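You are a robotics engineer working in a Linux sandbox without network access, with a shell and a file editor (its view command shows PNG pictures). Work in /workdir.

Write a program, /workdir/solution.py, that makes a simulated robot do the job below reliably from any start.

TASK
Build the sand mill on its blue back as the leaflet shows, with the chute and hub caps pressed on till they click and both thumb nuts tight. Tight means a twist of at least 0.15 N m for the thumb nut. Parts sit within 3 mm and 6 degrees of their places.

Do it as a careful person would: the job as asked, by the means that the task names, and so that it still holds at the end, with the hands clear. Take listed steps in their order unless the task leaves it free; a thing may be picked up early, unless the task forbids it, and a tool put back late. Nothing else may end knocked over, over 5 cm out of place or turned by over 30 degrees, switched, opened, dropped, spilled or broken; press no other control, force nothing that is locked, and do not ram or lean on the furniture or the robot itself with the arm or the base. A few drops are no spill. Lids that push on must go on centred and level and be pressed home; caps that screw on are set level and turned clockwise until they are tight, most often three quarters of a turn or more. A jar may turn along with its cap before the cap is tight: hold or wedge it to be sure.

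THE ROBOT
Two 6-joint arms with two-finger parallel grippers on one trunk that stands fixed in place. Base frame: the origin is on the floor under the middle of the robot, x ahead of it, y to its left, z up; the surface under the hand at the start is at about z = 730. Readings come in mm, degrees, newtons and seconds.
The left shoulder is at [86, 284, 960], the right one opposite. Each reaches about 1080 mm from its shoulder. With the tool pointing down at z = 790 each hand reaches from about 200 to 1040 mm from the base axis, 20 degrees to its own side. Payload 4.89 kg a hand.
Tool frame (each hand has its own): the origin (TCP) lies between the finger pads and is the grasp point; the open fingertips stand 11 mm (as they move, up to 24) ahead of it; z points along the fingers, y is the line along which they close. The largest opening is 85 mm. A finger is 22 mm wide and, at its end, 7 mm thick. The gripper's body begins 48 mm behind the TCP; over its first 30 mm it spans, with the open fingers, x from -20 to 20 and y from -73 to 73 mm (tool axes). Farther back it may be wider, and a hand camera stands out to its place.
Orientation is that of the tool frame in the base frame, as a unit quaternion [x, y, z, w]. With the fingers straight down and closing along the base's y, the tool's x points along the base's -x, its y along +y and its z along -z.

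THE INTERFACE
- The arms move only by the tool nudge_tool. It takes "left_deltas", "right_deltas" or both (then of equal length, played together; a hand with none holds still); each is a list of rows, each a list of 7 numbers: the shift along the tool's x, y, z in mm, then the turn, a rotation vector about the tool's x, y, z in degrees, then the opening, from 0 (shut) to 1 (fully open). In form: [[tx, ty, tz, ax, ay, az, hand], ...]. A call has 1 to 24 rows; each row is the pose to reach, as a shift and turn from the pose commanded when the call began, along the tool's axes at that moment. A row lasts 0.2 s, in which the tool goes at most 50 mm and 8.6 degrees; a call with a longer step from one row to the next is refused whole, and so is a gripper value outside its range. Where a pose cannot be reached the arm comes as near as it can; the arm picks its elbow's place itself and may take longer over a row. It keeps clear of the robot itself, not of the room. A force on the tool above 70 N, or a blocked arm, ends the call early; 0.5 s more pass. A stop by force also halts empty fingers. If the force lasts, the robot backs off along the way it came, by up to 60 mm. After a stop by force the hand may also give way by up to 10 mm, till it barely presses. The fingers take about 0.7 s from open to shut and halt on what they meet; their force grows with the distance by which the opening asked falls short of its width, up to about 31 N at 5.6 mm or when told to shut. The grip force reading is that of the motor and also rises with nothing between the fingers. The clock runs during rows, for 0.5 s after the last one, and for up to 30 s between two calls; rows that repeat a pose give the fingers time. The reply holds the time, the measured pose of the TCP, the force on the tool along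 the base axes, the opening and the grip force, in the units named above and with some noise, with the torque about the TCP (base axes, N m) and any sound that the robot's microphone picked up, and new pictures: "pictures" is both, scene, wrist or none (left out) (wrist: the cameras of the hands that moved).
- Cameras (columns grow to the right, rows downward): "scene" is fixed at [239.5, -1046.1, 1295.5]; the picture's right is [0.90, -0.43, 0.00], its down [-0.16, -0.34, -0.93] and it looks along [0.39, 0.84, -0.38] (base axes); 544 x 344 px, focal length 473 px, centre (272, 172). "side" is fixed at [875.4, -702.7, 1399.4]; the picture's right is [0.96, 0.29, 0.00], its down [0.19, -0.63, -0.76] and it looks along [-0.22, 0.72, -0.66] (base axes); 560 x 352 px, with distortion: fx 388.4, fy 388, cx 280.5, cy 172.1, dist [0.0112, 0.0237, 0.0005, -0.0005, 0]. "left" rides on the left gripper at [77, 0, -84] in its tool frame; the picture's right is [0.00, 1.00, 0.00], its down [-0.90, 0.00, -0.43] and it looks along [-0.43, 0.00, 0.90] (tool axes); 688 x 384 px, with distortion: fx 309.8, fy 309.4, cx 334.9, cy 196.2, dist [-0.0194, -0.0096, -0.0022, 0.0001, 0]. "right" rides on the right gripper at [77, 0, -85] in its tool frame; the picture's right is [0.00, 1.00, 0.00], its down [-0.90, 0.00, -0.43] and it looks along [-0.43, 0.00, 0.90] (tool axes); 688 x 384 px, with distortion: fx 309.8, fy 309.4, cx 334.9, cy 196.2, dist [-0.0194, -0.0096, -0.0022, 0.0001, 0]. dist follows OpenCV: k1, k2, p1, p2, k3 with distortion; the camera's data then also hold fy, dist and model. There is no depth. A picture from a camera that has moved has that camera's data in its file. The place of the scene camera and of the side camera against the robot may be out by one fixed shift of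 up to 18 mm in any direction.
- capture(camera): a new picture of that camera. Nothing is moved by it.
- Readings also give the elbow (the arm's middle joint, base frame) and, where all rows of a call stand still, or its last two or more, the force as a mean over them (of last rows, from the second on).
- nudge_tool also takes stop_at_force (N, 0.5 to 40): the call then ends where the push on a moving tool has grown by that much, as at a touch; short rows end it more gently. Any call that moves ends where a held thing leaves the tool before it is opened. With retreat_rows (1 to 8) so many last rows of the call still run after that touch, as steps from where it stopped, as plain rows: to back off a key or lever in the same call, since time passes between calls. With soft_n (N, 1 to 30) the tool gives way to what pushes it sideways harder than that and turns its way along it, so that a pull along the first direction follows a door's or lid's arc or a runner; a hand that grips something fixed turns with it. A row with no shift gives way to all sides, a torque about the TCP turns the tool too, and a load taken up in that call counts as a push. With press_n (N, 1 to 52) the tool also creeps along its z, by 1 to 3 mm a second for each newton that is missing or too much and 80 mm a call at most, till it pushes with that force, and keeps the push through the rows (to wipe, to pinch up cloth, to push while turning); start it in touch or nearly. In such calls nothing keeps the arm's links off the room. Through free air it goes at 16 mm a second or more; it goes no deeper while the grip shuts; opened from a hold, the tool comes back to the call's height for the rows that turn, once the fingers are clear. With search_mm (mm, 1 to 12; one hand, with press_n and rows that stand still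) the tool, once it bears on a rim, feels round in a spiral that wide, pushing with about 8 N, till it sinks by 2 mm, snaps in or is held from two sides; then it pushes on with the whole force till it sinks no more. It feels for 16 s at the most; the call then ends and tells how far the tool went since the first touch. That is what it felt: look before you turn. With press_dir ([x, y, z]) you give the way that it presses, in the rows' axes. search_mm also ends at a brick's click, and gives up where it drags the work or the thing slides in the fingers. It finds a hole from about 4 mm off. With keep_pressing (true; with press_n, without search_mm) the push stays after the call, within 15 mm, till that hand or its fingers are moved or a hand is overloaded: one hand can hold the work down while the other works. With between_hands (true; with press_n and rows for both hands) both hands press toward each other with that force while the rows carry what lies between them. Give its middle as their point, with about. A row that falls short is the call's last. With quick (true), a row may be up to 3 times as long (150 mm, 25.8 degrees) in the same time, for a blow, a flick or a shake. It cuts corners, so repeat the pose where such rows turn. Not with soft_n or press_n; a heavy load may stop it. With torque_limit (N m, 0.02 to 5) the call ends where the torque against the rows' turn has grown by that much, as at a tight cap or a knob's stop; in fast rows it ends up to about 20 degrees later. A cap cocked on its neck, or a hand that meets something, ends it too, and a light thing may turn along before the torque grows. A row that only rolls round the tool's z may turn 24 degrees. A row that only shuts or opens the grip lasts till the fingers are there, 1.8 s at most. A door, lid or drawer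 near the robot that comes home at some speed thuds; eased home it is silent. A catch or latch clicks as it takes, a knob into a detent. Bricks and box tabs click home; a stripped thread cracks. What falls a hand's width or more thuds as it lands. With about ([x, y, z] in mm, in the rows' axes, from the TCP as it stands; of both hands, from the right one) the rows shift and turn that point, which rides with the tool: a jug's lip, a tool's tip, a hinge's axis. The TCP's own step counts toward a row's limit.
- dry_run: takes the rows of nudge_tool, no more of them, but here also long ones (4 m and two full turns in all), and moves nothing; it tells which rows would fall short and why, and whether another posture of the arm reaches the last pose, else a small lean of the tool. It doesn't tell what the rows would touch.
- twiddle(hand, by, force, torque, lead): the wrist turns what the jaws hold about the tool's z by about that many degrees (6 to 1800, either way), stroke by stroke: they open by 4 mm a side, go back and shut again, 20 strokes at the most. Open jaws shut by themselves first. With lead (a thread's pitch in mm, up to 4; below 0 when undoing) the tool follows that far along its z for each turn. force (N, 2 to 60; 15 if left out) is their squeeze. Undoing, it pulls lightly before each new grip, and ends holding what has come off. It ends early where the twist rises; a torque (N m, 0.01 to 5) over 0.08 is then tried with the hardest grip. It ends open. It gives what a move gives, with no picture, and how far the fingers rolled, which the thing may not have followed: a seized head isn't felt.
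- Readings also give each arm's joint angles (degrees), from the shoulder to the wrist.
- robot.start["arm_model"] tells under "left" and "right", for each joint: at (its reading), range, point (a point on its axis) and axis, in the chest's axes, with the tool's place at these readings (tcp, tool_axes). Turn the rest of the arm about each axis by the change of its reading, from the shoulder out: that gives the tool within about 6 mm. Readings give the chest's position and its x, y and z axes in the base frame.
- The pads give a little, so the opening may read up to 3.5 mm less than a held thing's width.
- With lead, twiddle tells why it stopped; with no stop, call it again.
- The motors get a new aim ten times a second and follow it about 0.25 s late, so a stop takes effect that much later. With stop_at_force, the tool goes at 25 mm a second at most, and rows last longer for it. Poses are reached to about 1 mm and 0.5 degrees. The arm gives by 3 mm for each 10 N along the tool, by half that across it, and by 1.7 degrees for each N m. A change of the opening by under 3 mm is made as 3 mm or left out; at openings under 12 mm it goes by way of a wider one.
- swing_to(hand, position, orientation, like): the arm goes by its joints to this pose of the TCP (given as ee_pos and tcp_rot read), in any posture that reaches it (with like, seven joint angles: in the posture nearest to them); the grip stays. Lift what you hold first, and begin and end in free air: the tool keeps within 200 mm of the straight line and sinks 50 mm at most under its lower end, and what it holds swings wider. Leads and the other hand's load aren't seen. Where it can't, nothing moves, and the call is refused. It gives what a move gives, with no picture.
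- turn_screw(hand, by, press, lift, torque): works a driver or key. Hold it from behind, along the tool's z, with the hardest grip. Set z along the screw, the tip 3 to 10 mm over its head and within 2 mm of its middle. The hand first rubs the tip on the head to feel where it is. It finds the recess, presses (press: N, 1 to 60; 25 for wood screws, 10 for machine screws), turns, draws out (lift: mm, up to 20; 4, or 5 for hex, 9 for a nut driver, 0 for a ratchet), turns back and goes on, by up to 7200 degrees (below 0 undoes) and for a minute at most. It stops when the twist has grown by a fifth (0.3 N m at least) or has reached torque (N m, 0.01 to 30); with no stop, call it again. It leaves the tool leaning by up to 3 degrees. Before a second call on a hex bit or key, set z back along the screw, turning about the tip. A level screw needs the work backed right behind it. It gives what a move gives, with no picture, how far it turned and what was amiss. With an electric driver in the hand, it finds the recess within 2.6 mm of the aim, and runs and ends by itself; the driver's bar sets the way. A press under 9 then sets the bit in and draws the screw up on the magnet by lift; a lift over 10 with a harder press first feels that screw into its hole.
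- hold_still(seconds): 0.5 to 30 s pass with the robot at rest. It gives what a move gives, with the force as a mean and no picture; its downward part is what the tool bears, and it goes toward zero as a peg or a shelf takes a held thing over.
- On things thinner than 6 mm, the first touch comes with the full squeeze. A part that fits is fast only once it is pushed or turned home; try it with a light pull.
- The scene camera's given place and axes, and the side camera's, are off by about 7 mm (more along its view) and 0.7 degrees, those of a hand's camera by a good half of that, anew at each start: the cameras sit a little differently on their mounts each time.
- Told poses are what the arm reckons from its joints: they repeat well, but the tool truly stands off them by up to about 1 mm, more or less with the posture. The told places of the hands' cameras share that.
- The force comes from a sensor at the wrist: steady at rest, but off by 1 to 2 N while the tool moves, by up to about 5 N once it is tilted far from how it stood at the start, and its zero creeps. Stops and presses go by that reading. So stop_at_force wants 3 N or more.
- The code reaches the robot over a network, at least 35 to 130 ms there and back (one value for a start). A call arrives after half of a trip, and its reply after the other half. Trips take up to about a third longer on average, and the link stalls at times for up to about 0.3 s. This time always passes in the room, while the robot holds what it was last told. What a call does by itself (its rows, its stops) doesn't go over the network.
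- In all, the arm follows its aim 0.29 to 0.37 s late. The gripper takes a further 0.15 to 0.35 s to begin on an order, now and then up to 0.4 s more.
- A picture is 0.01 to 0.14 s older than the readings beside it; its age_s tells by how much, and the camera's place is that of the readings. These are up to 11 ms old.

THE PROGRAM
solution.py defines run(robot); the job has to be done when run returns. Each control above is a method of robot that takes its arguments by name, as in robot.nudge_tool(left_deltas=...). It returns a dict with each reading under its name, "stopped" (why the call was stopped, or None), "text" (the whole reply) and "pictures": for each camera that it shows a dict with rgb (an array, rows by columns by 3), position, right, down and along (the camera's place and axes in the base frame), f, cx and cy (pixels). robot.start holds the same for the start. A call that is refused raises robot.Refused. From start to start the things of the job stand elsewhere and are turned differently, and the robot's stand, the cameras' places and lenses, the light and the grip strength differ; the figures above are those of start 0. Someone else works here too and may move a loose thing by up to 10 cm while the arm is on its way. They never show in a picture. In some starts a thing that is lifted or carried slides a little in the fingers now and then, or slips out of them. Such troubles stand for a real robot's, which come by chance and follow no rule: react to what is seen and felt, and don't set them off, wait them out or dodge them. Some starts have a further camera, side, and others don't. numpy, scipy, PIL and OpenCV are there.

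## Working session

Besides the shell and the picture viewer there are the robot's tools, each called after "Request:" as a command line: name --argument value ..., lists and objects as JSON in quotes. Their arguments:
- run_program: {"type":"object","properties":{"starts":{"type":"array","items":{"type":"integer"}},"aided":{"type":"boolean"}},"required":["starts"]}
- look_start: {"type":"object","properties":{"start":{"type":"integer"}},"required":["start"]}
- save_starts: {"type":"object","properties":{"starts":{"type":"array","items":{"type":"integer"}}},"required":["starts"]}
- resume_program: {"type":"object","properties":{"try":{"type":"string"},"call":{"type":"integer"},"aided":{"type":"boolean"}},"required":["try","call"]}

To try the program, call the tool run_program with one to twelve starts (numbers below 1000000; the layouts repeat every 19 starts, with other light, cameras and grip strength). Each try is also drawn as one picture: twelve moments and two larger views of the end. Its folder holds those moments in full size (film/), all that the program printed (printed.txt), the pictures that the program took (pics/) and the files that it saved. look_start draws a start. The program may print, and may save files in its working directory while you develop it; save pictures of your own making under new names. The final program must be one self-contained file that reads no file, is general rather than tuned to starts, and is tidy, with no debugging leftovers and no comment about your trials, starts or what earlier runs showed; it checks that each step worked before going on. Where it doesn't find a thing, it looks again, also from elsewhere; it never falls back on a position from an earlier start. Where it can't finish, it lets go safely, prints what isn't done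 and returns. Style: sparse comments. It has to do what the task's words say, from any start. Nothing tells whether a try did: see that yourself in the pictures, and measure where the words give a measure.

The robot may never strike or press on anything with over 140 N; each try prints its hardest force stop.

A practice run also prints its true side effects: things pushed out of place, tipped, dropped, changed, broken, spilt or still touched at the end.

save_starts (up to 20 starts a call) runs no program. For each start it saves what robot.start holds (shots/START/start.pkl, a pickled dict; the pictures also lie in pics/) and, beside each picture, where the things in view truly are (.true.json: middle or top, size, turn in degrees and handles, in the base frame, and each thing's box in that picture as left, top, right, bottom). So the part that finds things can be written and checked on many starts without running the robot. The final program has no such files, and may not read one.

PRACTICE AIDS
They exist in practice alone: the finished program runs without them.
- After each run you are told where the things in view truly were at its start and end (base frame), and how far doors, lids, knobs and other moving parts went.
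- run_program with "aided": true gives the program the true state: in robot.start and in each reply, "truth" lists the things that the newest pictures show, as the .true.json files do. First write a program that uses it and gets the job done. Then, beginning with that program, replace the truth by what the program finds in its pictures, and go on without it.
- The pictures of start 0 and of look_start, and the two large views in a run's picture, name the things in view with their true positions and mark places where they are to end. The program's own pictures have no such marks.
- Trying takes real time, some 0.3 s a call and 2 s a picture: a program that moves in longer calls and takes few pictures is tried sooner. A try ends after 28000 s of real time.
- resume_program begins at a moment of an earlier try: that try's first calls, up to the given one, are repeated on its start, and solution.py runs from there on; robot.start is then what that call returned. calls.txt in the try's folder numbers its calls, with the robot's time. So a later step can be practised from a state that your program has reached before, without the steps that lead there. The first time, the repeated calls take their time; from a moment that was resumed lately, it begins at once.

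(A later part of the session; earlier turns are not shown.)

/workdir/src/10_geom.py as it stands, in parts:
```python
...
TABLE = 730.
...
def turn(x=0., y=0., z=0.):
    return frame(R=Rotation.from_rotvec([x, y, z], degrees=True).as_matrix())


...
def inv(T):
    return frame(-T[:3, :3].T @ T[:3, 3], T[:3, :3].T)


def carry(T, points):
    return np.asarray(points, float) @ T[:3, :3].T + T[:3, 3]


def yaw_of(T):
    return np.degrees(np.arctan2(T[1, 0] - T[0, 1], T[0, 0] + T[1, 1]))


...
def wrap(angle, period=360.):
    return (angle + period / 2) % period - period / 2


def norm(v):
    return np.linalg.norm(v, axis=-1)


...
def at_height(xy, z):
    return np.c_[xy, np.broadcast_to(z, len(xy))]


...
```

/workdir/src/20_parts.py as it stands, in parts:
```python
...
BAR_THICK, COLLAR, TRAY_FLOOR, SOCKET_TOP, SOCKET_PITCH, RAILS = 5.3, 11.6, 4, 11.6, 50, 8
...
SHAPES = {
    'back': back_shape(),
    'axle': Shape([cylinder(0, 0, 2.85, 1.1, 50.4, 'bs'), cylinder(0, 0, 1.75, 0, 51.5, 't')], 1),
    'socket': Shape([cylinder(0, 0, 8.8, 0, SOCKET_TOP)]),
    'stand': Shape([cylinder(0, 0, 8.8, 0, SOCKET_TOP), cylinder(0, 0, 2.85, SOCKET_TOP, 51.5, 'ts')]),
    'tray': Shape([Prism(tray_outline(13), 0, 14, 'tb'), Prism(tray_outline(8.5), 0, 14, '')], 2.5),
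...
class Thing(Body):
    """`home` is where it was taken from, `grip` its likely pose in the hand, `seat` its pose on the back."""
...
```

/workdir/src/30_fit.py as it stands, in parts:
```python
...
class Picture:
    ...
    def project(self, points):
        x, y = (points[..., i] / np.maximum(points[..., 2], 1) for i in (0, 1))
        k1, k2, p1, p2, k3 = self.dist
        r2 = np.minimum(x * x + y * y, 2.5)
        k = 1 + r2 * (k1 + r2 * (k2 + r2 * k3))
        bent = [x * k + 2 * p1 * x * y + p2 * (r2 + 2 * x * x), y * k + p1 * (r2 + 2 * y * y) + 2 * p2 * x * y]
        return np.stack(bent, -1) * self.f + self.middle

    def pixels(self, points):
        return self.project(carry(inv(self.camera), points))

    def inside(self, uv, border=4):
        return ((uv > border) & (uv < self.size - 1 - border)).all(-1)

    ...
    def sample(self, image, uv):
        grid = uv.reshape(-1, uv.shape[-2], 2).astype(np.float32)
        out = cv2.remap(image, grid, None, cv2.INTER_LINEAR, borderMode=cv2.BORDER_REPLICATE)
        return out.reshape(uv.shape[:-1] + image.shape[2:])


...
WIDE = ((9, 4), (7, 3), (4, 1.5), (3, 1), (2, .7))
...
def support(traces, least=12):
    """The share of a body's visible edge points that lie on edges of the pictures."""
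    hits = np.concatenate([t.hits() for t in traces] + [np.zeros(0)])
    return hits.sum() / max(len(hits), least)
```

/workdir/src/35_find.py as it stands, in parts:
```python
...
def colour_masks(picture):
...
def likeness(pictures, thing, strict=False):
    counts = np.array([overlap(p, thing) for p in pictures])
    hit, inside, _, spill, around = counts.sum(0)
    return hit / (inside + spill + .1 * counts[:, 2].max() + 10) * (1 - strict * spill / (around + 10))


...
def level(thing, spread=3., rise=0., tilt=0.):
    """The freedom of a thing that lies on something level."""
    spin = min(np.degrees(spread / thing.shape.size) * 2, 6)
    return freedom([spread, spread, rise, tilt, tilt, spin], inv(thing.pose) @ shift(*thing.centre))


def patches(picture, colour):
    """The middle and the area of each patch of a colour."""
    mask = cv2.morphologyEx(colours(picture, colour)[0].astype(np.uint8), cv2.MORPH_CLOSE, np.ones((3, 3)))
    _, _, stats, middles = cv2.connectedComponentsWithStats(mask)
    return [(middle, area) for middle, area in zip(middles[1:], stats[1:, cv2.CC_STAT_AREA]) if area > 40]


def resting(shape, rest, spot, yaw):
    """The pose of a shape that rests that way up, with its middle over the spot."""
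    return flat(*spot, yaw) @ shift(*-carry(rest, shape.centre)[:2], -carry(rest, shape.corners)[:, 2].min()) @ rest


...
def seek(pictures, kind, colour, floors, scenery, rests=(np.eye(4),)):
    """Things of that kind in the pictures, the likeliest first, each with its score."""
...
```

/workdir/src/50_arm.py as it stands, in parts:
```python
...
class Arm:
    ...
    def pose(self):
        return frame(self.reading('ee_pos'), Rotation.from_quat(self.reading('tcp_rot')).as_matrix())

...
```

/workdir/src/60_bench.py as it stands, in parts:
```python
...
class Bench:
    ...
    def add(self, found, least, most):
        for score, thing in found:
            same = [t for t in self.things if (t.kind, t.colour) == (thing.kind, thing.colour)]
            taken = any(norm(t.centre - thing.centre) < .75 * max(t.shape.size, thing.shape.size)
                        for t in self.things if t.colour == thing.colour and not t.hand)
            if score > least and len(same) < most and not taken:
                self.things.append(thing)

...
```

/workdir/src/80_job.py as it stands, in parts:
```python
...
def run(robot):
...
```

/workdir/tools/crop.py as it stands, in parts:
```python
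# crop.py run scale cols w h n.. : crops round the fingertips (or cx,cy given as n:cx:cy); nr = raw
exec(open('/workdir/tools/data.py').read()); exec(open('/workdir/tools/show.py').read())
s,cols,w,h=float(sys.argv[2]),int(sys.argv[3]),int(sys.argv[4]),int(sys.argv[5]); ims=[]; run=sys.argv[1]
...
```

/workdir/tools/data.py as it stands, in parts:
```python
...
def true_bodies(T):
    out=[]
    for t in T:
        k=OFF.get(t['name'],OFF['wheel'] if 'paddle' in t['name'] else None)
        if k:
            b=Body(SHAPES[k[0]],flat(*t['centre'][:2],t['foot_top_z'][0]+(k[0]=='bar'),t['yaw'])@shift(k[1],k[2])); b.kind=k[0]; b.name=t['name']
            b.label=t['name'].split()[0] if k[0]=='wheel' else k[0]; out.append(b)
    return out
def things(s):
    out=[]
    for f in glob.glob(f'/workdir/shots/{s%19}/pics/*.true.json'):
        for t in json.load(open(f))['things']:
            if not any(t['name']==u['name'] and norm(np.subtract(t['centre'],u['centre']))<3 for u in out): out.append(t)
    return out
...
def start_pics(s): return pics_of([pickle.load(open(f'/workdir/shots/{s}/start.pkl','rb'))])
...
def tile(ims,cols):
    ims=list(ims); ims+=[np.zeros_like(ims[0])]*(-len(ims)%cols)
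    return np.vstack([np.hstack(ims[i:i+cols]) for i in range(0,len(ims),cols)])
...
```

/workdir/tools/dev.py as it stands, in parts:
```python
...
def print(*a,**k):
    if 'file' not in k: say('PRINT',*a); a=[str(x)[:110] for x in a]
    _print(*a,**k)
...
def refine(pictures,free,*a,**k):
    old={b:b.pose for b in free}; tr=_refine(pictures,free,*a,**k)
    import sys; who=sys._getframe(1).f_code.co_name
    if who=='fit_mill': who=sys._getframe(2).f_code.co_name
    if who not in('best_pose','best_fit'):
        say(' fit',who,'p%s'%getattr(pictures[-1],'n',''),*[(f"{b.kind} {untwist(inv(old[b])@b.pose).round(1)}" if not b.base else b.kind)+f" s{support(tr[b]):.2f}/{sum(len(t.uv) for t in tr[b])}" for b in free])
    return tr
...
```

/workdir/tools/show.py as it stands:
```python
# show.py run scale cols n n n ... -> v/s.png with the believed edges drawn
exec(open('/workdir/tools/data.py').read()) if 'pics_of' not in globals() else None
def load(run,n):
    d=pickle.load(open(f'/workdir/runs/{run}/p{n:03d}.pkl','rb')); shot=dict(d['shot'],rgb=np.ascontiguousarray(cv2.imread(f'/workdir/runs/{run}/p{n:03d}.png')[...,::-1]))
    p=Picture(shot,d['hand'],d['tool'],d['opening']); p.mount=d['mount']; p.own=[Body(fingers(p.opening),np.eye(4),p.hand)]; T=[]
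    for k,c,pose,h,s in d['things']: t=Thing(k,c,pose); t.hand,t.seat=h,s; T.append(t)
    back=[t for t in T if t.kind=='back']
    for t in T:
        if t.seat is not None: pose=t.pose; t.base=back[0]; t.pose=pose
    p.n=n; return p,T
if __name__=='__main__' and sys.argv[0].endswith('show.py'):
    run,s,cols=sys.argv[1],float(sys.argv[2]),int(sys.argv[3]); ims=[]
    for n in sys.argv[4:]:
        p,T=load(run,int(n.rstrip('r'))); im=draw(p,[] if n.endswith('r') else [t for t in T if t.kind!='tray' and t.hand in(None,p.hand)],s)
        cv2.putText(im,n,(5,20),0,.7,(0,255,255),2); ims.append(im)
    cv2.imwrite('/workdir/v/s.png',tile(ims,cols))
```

View /workdir/v/s.png

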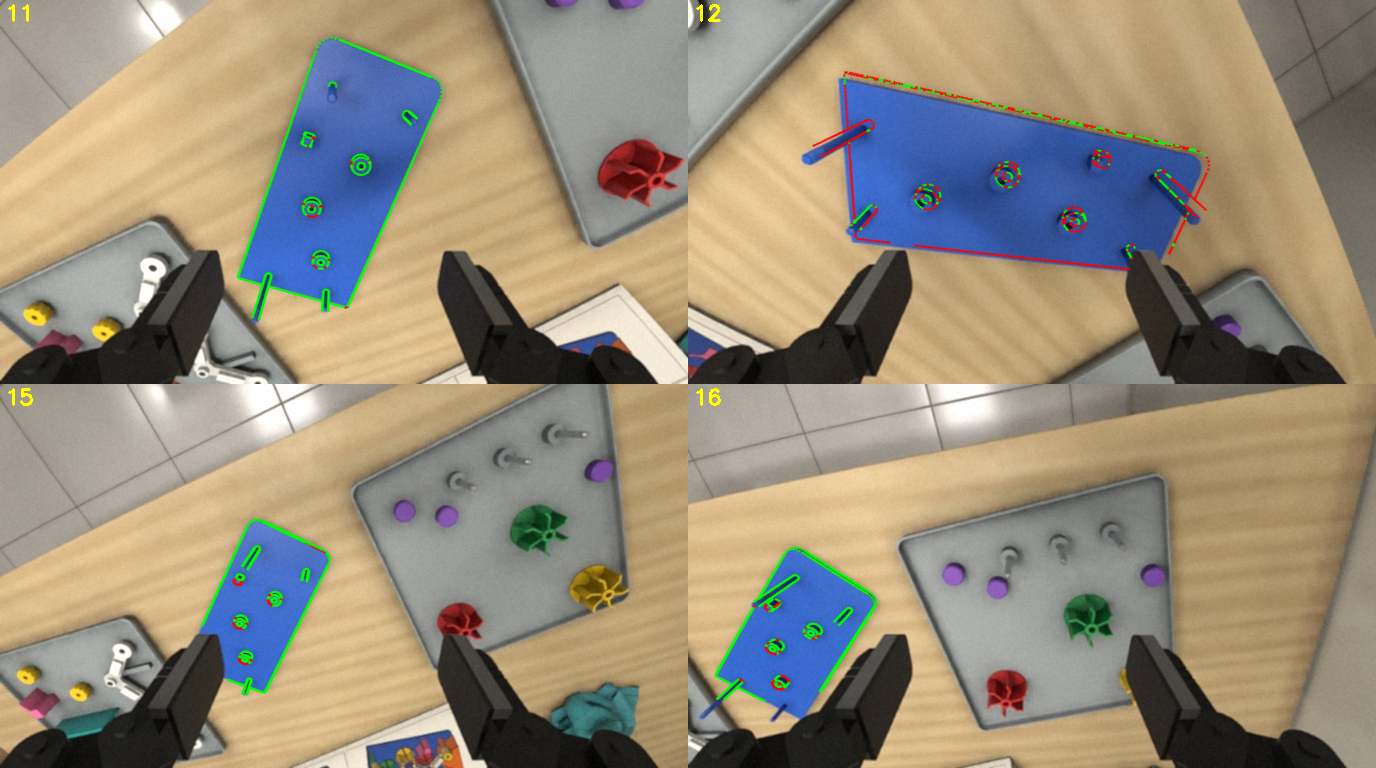

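```bash
cd /workdir; cat > /tmp/m.py <<'E'
exec(open('/workdir/tools/show.py').read().split("if __name__")[0])
ims=[]
for n in (8,19,24):
    p,T=load('020_start78',n); m=colour_masks(p); im=p.rgb[...,::-1].copy(); k=im//3
    k[m['grey']]=(120,120,120); k[m['white']]=255; k[m['wood']]=(0,90,140); k[m['hand']]=(60,0,60)
    ims+=[im,k]
    b=Bench([t for t in T if t.kind=='back'][0]); b.things=[t for t in T if t.kind!='bar']
    print(n,[(round(s,2),t.pose[:3,3].round()) for s,t in seek([p],'bar','white',functools.partial(b.floors,'bar'),b.scenery)],[a for m_,a in patches(p,'white')])
cv2.imwrite('v/s.png',tile(ims,2))
E
python3 /tmp/m.py; grep -n "foot" runs/020_start77/dev.txt | grep -v "fit fit_back\|line_up" | cut -c1-170 | sed -n 2,40p
```

```text
8 [(np.float64(0.54), array([820., 240., 730.]))] [np.int32(513), np.int32(333), np.int32(496), np.int32(1177), np.int32(814), np.int32(190), np.int32(88), np.int32(1106), np.int32(117)]
19 [(np.float64(0.52), array([912.,  96., 730.]))] [np.int32(353), np.int32(79), np.int32(1034), np.int32(254), np.int32(349), np.int32(131)]
24 [] [np.int32(58), np.int32(114), np.int32(1216), np.int32(111), np.int32(1801), np.int32(438), np.int32(204), np.int32(789), np.int32(160), np.int32(424)]
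269:[261 t432 r628] STEP 8 foot teal
270:[261 t432 r628]  plan r foot 1.7 lean 0 head -85/13 0.1s
271:[261 t432 r628] inspect r foot[ 812.4 -256.2  730.   -73. ] [ 801.4 -259.5  776.8    0. ]
273:[263 t436 r634]   fit shows p81 foot [-1.7 -0.4  0.   0.   0.   0.1] s0.76 l0.79 
275:[263 t436 r634]  plan r foot 1.7 lean 0 head -85/13 0.0s
276:[263 t436 r634] reach_for r foot[ 811.6 -254.7  730.   -72.9] [ 800.5 -258.1  776.8  116.6] 20
277:[266 t440 r641]   fit shows p82 foot [-0.2  0.1  0.   0.   0.   0.2] s0.78 l0.81 
279:[272 t452 r655]   ~inhand p83 mill foot [ 1.   8.2 22.1] tilt 0 believed [ 0.   8.  26.5] 0
282:[275 t456 r662]   ~inhand p84 mill foot [ 1.6  7.6 21.8] tilt 1 believed [ 0.8  8.2 23.2] 0
285:[277 t458 r665]   ~inhand p85 mill foot [ 0.7  7.7 21.9] tilt 2 believed [ 1.9  7.7 22. ] 0
288:[280 t461 r671]   ~inhand p86 mill foot [ 1.6  8.  21.7] tilt 4 believed [ 2.4  7.2 20.9] 0
291:[283 t464 r677]   ~inhand p87 mill foot [ 0.6  7.9 21.8] tilt 6 believed [ 2.8  6.2 20.6] 0
294:[285 t466 r682]   ~inhand p88 mill foot [ 0.8  7.9 21.6] tilt 9 believed [ 3.8  4.9 19.9] 0
297:[288 t470 r690]   ~inhand p89 mill foot [ 0.7  7.5 21.9] tilt 8 believed [ 4.2  5.5 19.3] 0
300:[291 t473 r696]   ~inhand p90 mill foot [ 0.9  8.  21.5] tilt 6 believed [ 3.8  6.2 19.6] 0
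303:[293 t475 r701]   ~inhand p91 mill foot [ 0.8  7.5 22.3] tilt 10 believed [ 4.4  4.8 19.3] 0
306:[296 t479 r710]   ~inhand p92 mill foot [ 1.6  8.  21.7] tilt 7 believed [ 3.1  5.8 20.1] 0
309:[299 t482 r716]   ~inhand p93 mill foot [ 1.1  8.  21.3] tilt 6 believed [ 3.6  6.4 19.9] 0
312:[302 t486 r724]   ~inhand p94 mill foot [ 1.3  7.6 22. ] tilt 9 believed [ 4.   5.  19.3] 0
315:[305 t489 r730]   ~inhand p95 mill foot [ 1.1  8.  22. ] tilt 7 believed [ 4.3  5.9 18.8] 0
320:[310 t496 r747] STEP 8 foot teal
323:[312 t497 r751]   ~inhand p96 mill foot [ 1.   7.7 21.5] tilt 11 believed [ 5.8  4.3 17.2] 0
328:[320 t510 r780]    ~inhand p97 mill foot [ 0.6  8.2 22.5] tilt 10 believed [ 5.3  4.9 17.8] 0
331:[324 t519 r795] STEP 8 foot teal
332:[324 t519 r795]  plan r foot 1.7 lean 0 head -85/13 0.0s
333:[324 t519 r795] inspect r foot[ 812.  -254.4  730.   -72.7] [ 801.  -257.8  776.8  -90. ]
334:[327 t522 r799]    ~true p98 mill foot [814.0, -258.0, 754.0] yaw -73.0 tilt 0 [734.0, 775.0]
335:[327 t522 r799]   moved foot[ 818.7 -257.3  730.   -73. ] [ 6.7 -2.9  0. ]
337:[327 t522 r799]   fit shows p98 foot [-0. -0.  0.  0.  0.  0.] s0.68 l0.82 
339:[327 t522 r799]  plan r foot 1.7 lean 0 head -85/13 0.0s
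340:[327 t522 r799] reach_for r foot[ 818.7 -257.3  730.   -73. ] [ 807.6 -260.7  776.8  146.3] 20
341:[330 t527 r805]   fit shows p99 foot [0.  0.  0.  0.  0.  0.1] s0.81 l0.81 
343:[336 t539 r826]   ~inhand p100 mill foot [ 0.7  7.6 22.4] tilt 0 believed [ 0.   8.  26.5] 0
346:[339 t542 r832]   ~inhand p101 mill foot [ 1.1  7.6 21.9] tilt 2 believed [ 1.1  8.  23.7] 0
349:[341 t544 r836]   ~inhand p102 mill foot [ 1.3  7.8 22.1] tilt 3 believed [ 2.4  7.4 21.5] 0
352:[344 t548 r843]   ~inhand p103 mill foot [ 1.6  7.3 22.2] tilt 5 believed [ 2.7  6.6 20.8] 0
355:[347 t550 r848]   ~inhand p104 mill foot [ 1.7  7.5 22.2] tilt 8 believed [ 3.2  5.7 20. ] 0
364:[350 t555 r858]   ~inhand p105 mill foot [ 1.2  8.  22.4] tilt 3 believed [ 2.2  7.5 20.6] 0
368:[353 t559 r865]   ~inhand p106 mill foot [ 1.   7.6 22.1] tilt 3 believed [ 2.8  7.2 20.7] 0
```

View /workdir/v/s.png

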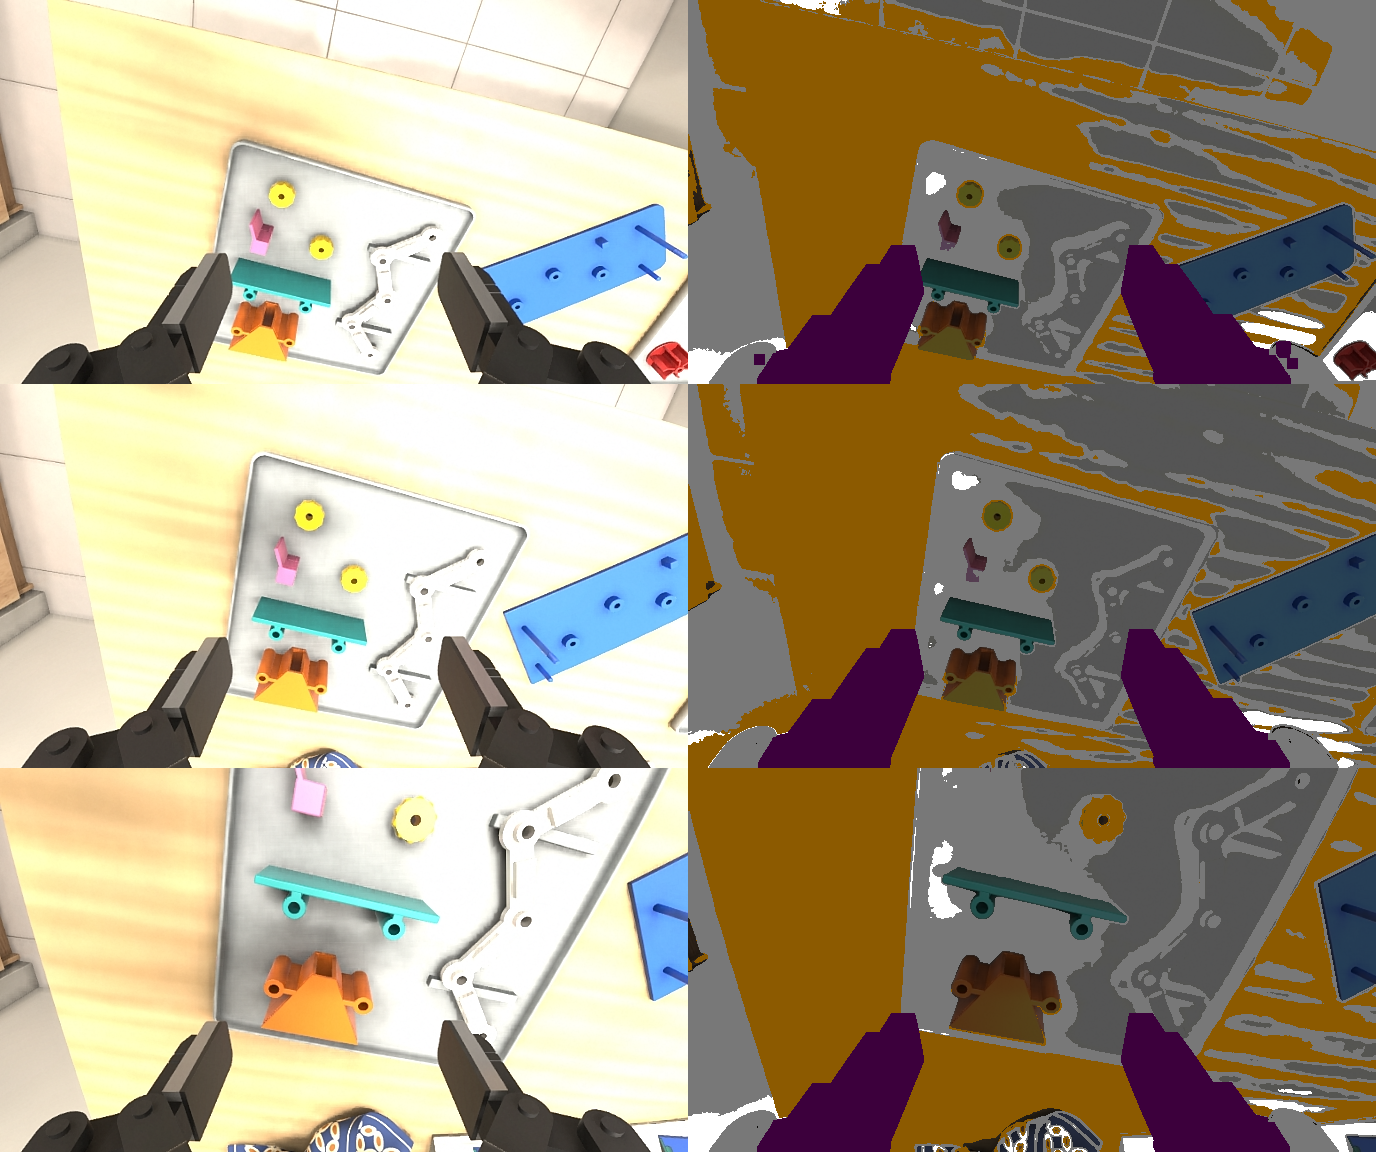

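```bash
cd /workdir; grep -n "tray" runs/020_start77/dev.txt | cut -c1-330 | head; python3 tools/show.py 020_start77 1 2 8r 9r 82 88; for s in 76 78 79 81 82 83 84; do echo $s; grep -o "\(new\|gone\|moved\).*" runs/020_start$s/dev.txt | grep -v "^new leaflet" | cut -c1-150 | head -8; done
```

```text
9:[30 t48 r65]   new tray[767.3 367.7 730.   90.2] stand[672.4 340.4 734.   90.2] stand[672.2 390.4 734.   90.2] stand[672.1 440.4 734.   90.2] chute[ 765.6 -305.8  730.   -72.8] wheel[843.6 291.1 734.   30.3] wheel[846.  441.2 734.   47.6] wheel[841.6 365.2 734.    1.2] hopper[ 895.2 -202.5  730.   112.4] foot[ 812.4 -256.2  73
156:[164 t280 r374]   new tray[ 853.9  836.6  730.  -179.5]
429:[403 t618 r999]   moved tray[769.6 365.6 730.   89.5] [ 2.2 -2.1  0. ]
76
78
gone nut[ 700.7 -330.1  734.    12.6]
new bar[ 930.7 -653.5  730.     9.3]
gone nut[ 755.1 -278.8  734.    31.8]
new hopper[ 835.4 -316.4  734.   -95.9] nut[ 700.5 -330.3  734.     0.2] nut[ 755.  -279.1  734.    31.8]
gone nut[ 755.  -279.1  734.    31.8]
moved hopper[ 859.1 -334.5  734.   -97.7] [ 24.3 -18.    0. ]
gone bar[ 930.7 -653.5  730.     9.3]
new nut[ 755.4 -278.9  734.    19.1]
79
new stand[270.3 680.7 734.  -44.8] stand[305.8 645.5 734.  -44.8] stand[341.3 610.3 734.  -44.8]
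new bar[775.3 333.6 742.  -38.9]
81
new tray[762.  315.  730.   89.7] tray[ 756.9 -279.3  730.    85.4] stand[668.8 290.6 734.   89.7] stand[668.1 340.6 734.   89.7] stand[667.4 390.6 73
82
gone foot[ 774.  -259.4  734.   -85.2]
83
new tray[867.6 413.3 730.   90.4] tray[ 861.6 -177.2  730.    88.2] stand[772.7 389.7 734.   90.4] stand[772.4 439.7 734.   90.4] stand[772.  489.7 73
84
new tray[867.7 413.1 730.   90.3] tray[ 865.5 -163.4  730.    90.5] stand[772.8 390.6 734.   90.3] stand[772.5 440.6 734.   90.3] stand[772.3 490.6 73
```

View /workdir/v/s.png

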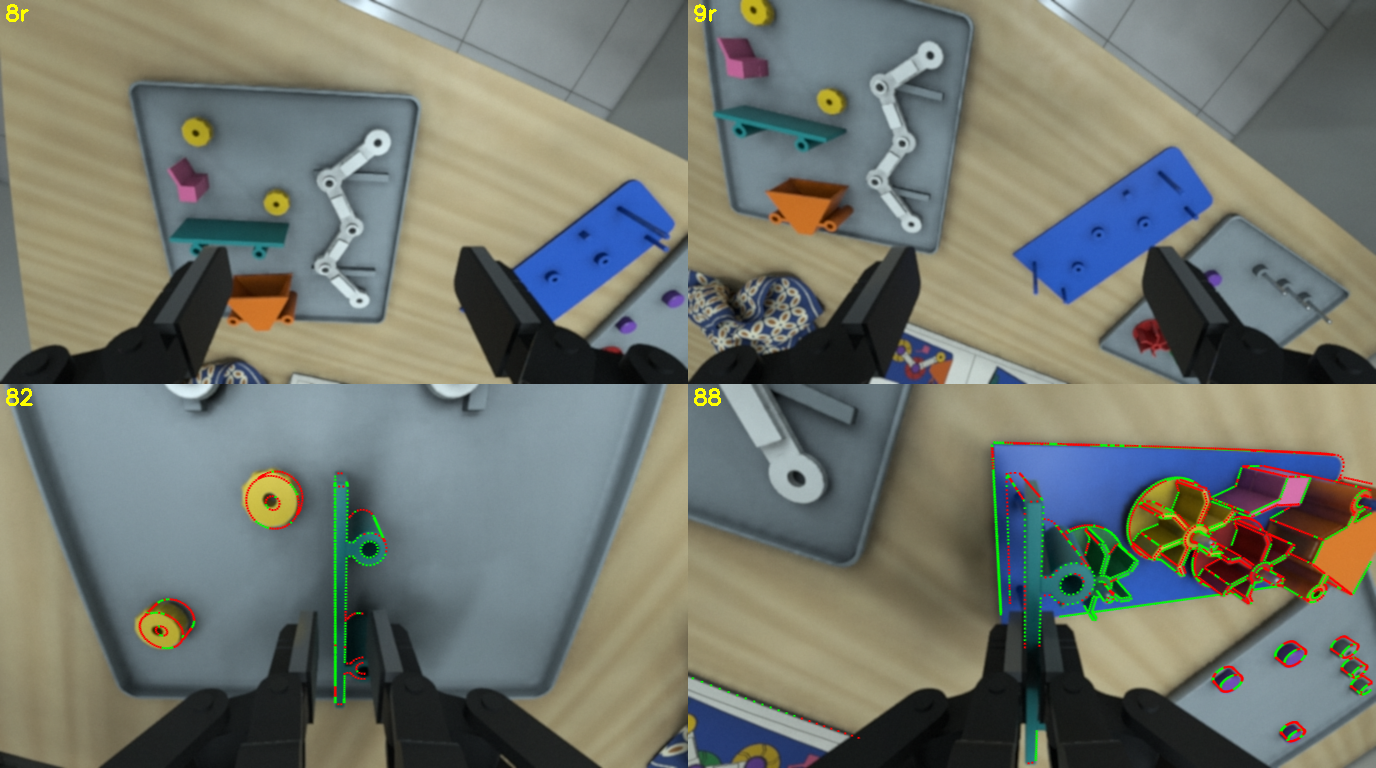

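```bash
cd /workdir; cat > /tmp/m.py <<'E'
exec(open('/workdir/tools/show.py').read().split("if __name__")[0])
import os
rows=[]
for s in sorted(int(d) for d in os.listdir('shots')):
    for p in start_pics(s):
        if p.hand:
            rows.append(((p.rgb.max(2)>=253).mean(),(p.rgb.min(2)>=245).mean(),np.median(p.rgb.mean(2)),p.grain,s,p.hand,p))
rows.sort(key=lambda r:-r[0]); print(len(rows))
print([(round(r[0],2),round(r[1],2),int(r[2]),r[4],r[5][0]) for r in rows[:14]])
print(np.percentile([r[2] for r in rows],[0,5,25,50,75,95,100]),np.percentile([r[3] for r in rows],[0,5,25,50,75,95,100]))
dark=sorted(rows,key=lambda r:r[2])[:4]
cv2.imwrite('v/s.png',tile([cv2.resize(r[-1].rgb[...,::-1],None,fx=.55,fy=.55,interpolation=cv2.INTER_AREA) for r in rows[:12]+dark],4))
E
python3 /tmp/m.py | sed 's/np.float64//g'
```

```text
118
[((0.12), (0.01), 168, 118, 'r'), ((0.07), (0.02), 162, 12, 'r'), ((0.06), (0.01), 151, 13, 'r'), ((0.04), (0.02), 166, 126, 'r'), ((0.02), (0.02), 138, 108, 'l'), ((0.02), (0.01), 148, 8, 'l'), ((0.01), (0.01), 135, 103, 'l'), ((0.01), (0.0), 140, 10, 'r'), ((0.01), (0.0), 138, 9, 'r'), ((0.01), (0.01), 145, 17, 'l'), ((0.01), (0.01), 146, 17, 'r'), ((0.01), (0.0), 126, 5, 'l'), ((0.01), (0.0), 145, 4, 'r'), ((0.01), (0.0), 139, 104, 'r')]
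[ 96.   105.   114.42 122.33 131.33 145.43 168.  ] [0.7  0.7  0.79 1.   1.34 1.64 1.77]
```

View /workdir/v/s.png

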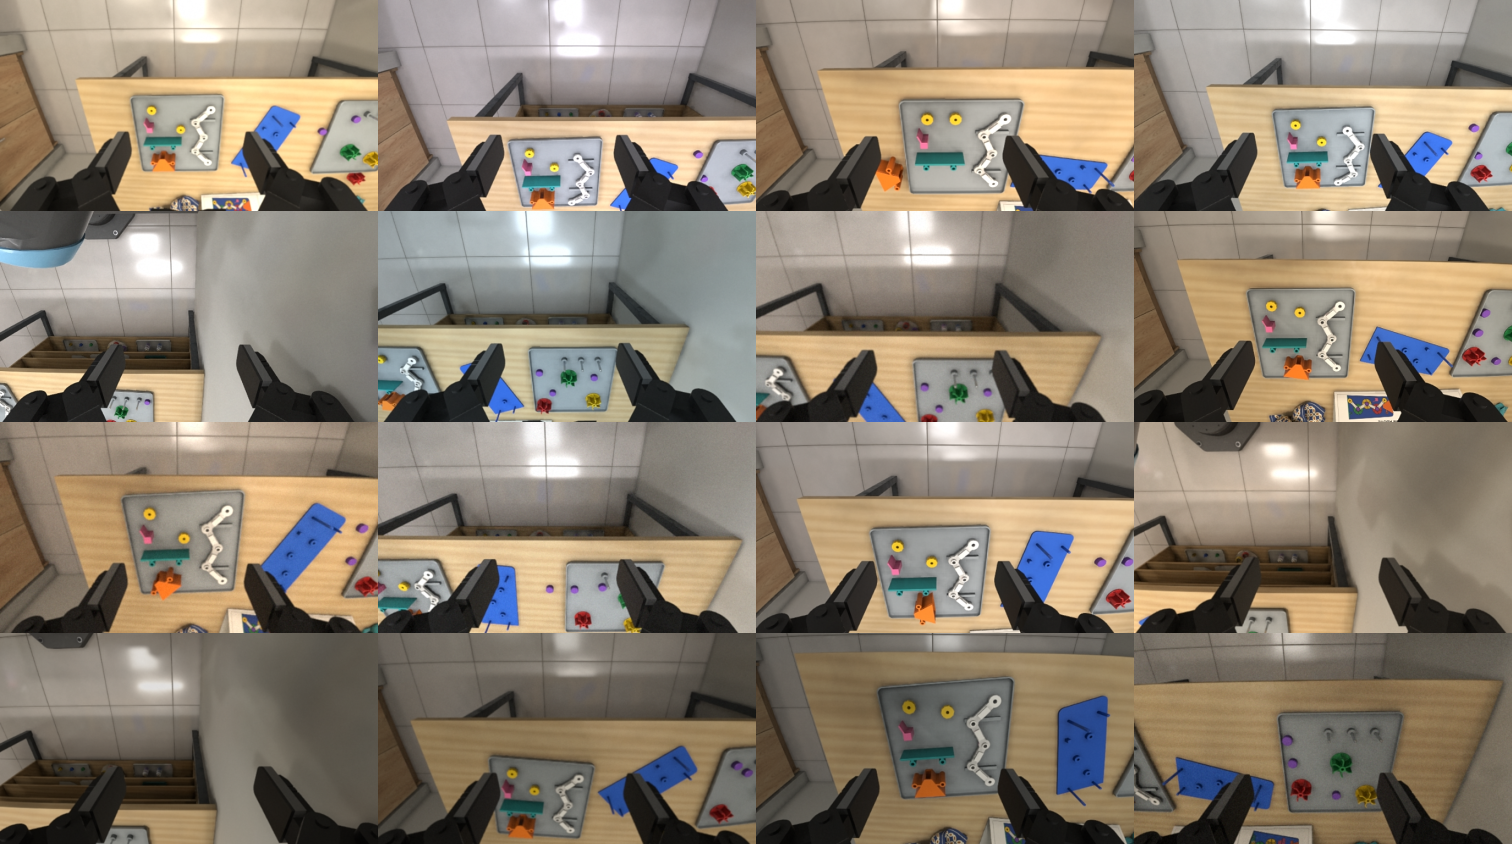

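```bash
cd /workdir; python3 tools/show.py 020_start78 .55 4 1r 2r 3r 4r 5r 6r 7r 8r 76r 77r 86r 87r 88r 89r 91r 93r; cat > /tmp/m.py <<'E'
import cv2,glob,numpy as np,pickle
for r in sorted(glob.glob('/workdir/runs/01[569]*')+glob.glob('/workdir/runs/020*')):
    out={'left':[],'right':[]}
    for f in sorted(glob.glob(r+'/p0[0-4]*.png')):
        im=cv2.imread(f); out[pickle.load(open(f[:-3]+'pkl','rb'))['hand']].append(((im.max(2)>=253).mean(),np.median(im.mean(2))))
    print(r[-11:],*[np.round([np.max(np.array(v)[:,0]),*np.percentile(np.array(v)[:,1],[0,100])],2) for v in out.values() if v])
E
python3 /tmp/m.py
```

```text
015_start38 [  0.    99.67 121.33] [  0.   108.33 126.67]
015_start40 [  0.  94. 122.] [  0.    89.67 108.67]
015_start41 [2.0000e-02 1.1933e+02 1.6067e+02] [  0.   119.33 119.33]
015_start45 [  0.    94.67 134.33] [2.0000e-02 9.8330e+01 1.4333e+02]
016_start57 [  0.    92.33 122.  ] [  0.    99.67 117.  ]
016_start59 [  0.   109.67 143.33] [  0. 114. 130.]
016_start61 [2.0000e-02 1.1167e+02 1.6267e+02] [  0.   117.33 149.33]
016_start64 [  0.44 164.33 206.33] [5.0e-02 1.3e+02 1.7e+02]
019_start60 [  0.    89.33 138.33] [1.0000e-02 1.3533e+02 1.3533e+02]
019_start70 [  0.  96. 125.] [2.00e-02 9.90e+01 1.35e+02]
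019_start76 [  0.    94.33 124.33] [  0.   113.   130.33]
019_start83 [3.00e-02 1.24e+02 1.66e+02] [  0.   112.   144.67]
020_start76 [  0.    94.33 124.33] [  0.   113.   130.33]
020_start77 [  0.    85.33 110.67] [  0.   110.   140.33]
020_start78 [1.0000e-02 1.2733e+02 1.6133e+02] [  0.83 212.67 241.67]
020_start79 [  0.    90.67 136.  ] [  0. 111. 111.]
020_start81 [  0.    93.67 127.67] [4.0000e-02 1.2800e+02 1.6367e+02]
020_start82 [  0.    98.33 129.  ] [  0.    97.33 122.67]
020_start83 [3.0000e-02 1.2367e+02 1.6600e+02] [  0.   100.33 144.67]
020_start84 [  0.    97.   131.67] [1.000e-02 9.967e+01 1.350e+02]
```

View /workdir/v/s.png

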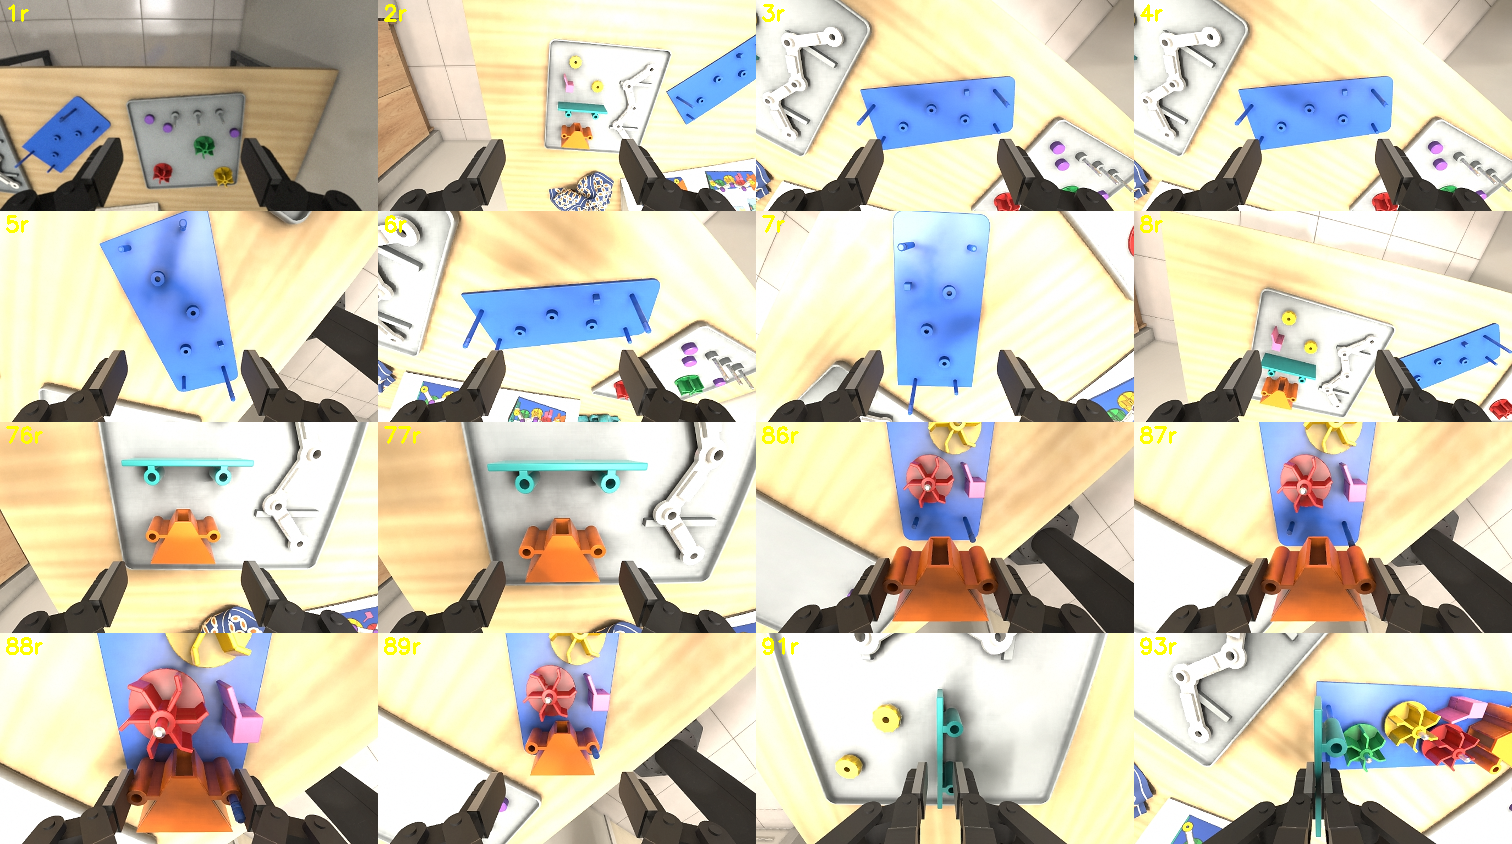

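```bash
cd /workdir; cat > tools/surveys.py <<'E'
exec(open('/workdir/tools/show.py').read().split("if __name__")[0])
import re,time,os
def survey_of(run):
    """first survey's pictures (calibrated), the back, truth"""
    log=open(f'/workdir/runs/{run}/dev.txt').read(); ns=[int(n) for n in re.findall(r'fit calibrate p(\d+)',log)][:2]
    ps=[]; 
    for n in ns:
        for k in (1,2):
            p,T=load(run,n+k); ps.append(p)
    back=[t for t in T if t.kind=='back'][0]
    return ps,back,things(int(run.split('start')[1]))
ALL=[os.path.basename(r) for r in sorted(glob.glob('/workdir/runs/01[569]*')+glob.glob('/workdir/runs/02*')) if os.path.exists(r+'/p016.png')]
E
cat > /tmp/m.py <<'E'
exec(open('/workdir/tools/surveys.py').read())
ps,back,T=survey_of('020_start77'); print([p.n for p in ps],[ (t['name'],t['centre'],t.get('yaw')) for t in T])
ims=[]
for p in ps[:2]:
    m=colour_masks(p); im=p.rgb[...,::-1].copy(); k=im//3
    k[m['grey']]=(120,120,120); k[m['white']]=255; k[m['wood']]=(0,90,140); k[m['hand']]=(60,0,60); k[m['blue']]=(255,0,0)
    ims+=[k]
cv2.imwrite('v/s.png',tile(ims,2)); print(ALL)
E
python3 /tmp/m.py | cut -c1-1500
```

```text
[8, 9, 15, 16] [('sand mill back', [732.0, 129.0, 762.0], 73.0), ('cross bar', [761.0, -145.0, 748.0], -73.0), ('steel axle', [673.0, 441.0, 760.0], -90.0), ('red paddle wheel', [843.0, 291.0, 749.0], -90.0), ('steel axle', [673.0, 391.0, 760.0], -90.0), ('yellow paddle wheel', [846.0, 441.0, 749.0], -73.0), ('steel axle', [673.0, 341.0, 760.0], -90.0), ('green paddle wheel', [841.0, 365.0, 749.0], -179.0), ('sand hopper', [883.0, -204.0, 754.0], 113.0), ('mill foot', [807.0, -255.0, 754.0], -73.0), ('hub cap', [766.0, 439.0, 740.0], 136.0), ('hub cap', [775.0, 262.0, 740.0], -161.0), ('hub cap', [717.0, 291.0, 740.0], 81.0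), ('sand chute', [757.0, -310.0, 751.0], -73.0), ('thumb nut', [756.0, -224.0, 741.0], 9.0), ('thumb nut', [711.0, -313.0, 741.0], -73.0)]
['015_start38', '015_start40', '015_start41', '015_start45', '016_start57', '016_start59', '016_start61', '016_start64', '019_start60', '019_start70', '019_start76', '019_start83', '020_start76', '020_start77', '020_start78', '020_start79', '020_start81', '020_start82', '020_start83', '020_start84']
```

View /workdir/v/s.png

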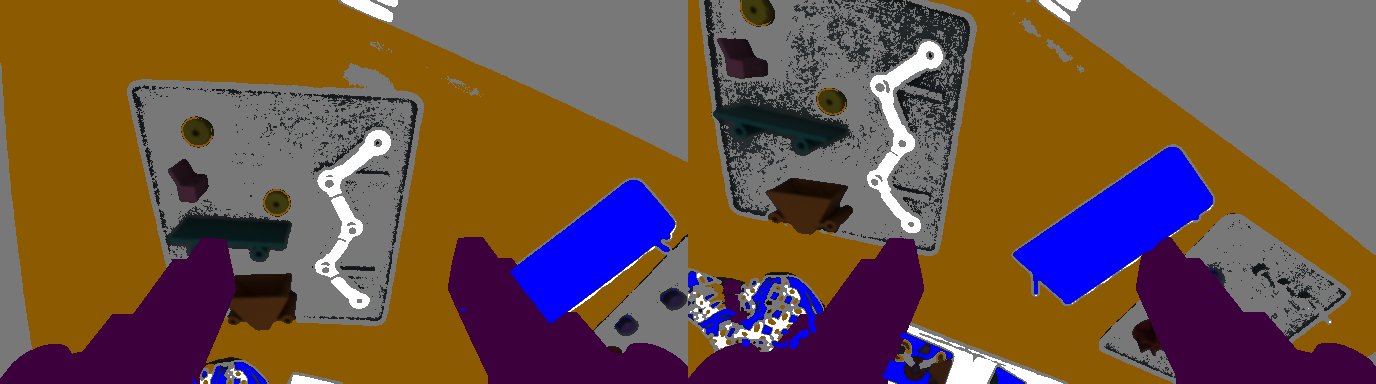

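```bash
cd /workdir; mkdir -p old/src_e; cp src/* old/src_e/; cat > /tmp/o.py <<'E'
def outlined(picture, shape, height, floor, middle, period=360, cell=2., most=4):
    """Poses near the middle at which the shape's level edges at that height match edges of the picture."""
    xy = middle[:2] + cell * np.stack(np.meshgrid(*[np.arange(-256, 256)] * 2), -1)
    seen = carry(inv(picture.camera), at_height(xy.reshape(-1, 2), floor + height)).reshape(512, 512, 3)
    uv = picture.project(seen)
    slope = np.stack([picture.sample(image, uv) for image in picture.slopes], -1)
    strength = (slope ** 2).sum((2, 3)) / picture.grain ** 2
    gx, gy = ((slope * np.gradient(uv, axis=axis)[:, :, None]).sum(-1) for axis in (1, 0))
    field = ((gx + 1j * gy) ** 2).sum(-1)
    field *= strength / (strength + 36) / (abs(field) + 1e-6) * (picture.inside(uv) & (seen[..., 2] > 50))
    spectrum = fft.fft2(ndimage.gaussian_filter(field, 1).astype(np.complex64))
    chosen = shape.bare[:len(shape.points)] & (abs(shape.points[:, 2] - height) < 1)
    points, tangents = shape.points[chosen] - shape.centre, shape.tangents[chosen]
    peaks = []
    for yaw in range(0, period, 2):
        template, (x, y, _) = np.zeros((512, 512), np.complex64), np.round(carry(turn(z=yaw), points) / cell).astype(int).T
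        np.add.at(template, (y, x), -(carry(turn(z=yaw), tangents) @ [1, 1j, 0]) ** 2)
        votes = fft.ifft2(spectrum * np.conj(fft.fft2(template))).real / len(points)
        peaks.append((votes.max(), yaw, xy.reshape(-1, 2)[votes.argmax()]))
    best = []
    for vote, yaw, spot in sorted(peaks, key=lambda peak: -peak[0]):
        if len(best) < most and all(abs(wrap(yaw - other, period)) > 10 or norm(spot - place) > 20 for _, other, place in best):
            best.append((vote, yaw, spot))
    return [(vote, resting(shape, np.eye(4), [*spot, floor], yaw)) for vote, yaw, spot in best]
E
cat > /tmp/m.py <<'E'
exec(open('/workdir/tools/surveys.py').read())
from scipy import fft, ndimage
exec(open('/tmp/o.py').read())
for run in ALL[int(sys.argv[1])::2]:
    ps,back,T=survey_of(run); bar=[b for b in true_bodies(T) if b.kind=='bar'][0]
    for p in ps:
        if not p.inside(p.pixels(bar.centre)): continue
        t0=time.time(); out=[]
        for vote,pose in outlined(p,SHAPES['bar'],BAR_THICK,TABLE+12,back.centre,most=3):
            t=Thing('bar','white',pose); e=support(refine([p],{t:level(t)},[back],WIDE[1:])[t]); 
            ok=norm(t.centre-bar.centre)<6 and abs(wrap(yaw_of(t.pose)-yaw_of(bar.pose)))<5
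            out.append(f"{'*' if ok else ' '}{vote:.2f} e{e:.2f} l{likeness([p],t):.2f}")
        print(run[-7:],p.n,' |'.join(out),f'{time.time()-t0:.1f}s')
E
python3 /tmp/m.py 0 > /tmp/a0 & python3 /tmp/m.py 1 > /tmp/a1; wait; cat /tmp/a0 /tmp/a1
```

```text
Traceback (most recent call last):
  File "/tmp/m.py", line 5, in <module>
    ps,back,T=survey_of(run); bar=[b for b in true_bodies(T) if b.kind=='bar'][0]
              ~~~~~~~~~^^^^^
  File "<string>", line 5, in survey_of
FileNotFoundError: [Errno 2] No such file or directory: '/workdir/runs/015_start40/dev.txt'
Traceback (most recent call last):
  File "/tmp/m.py", line 5, in <module>
    ps,back,T=survey_of(run); bar=[b for b in true_bodies(T) if b.kind=='bar'][0]
              ~~~~~~~~~^^^^^
  File "<string>", line 5, in survey_of
FileNotFoundError: [Errno 2] No such file or directory: '/workdir/runs/015_start38/dev.txt'
```

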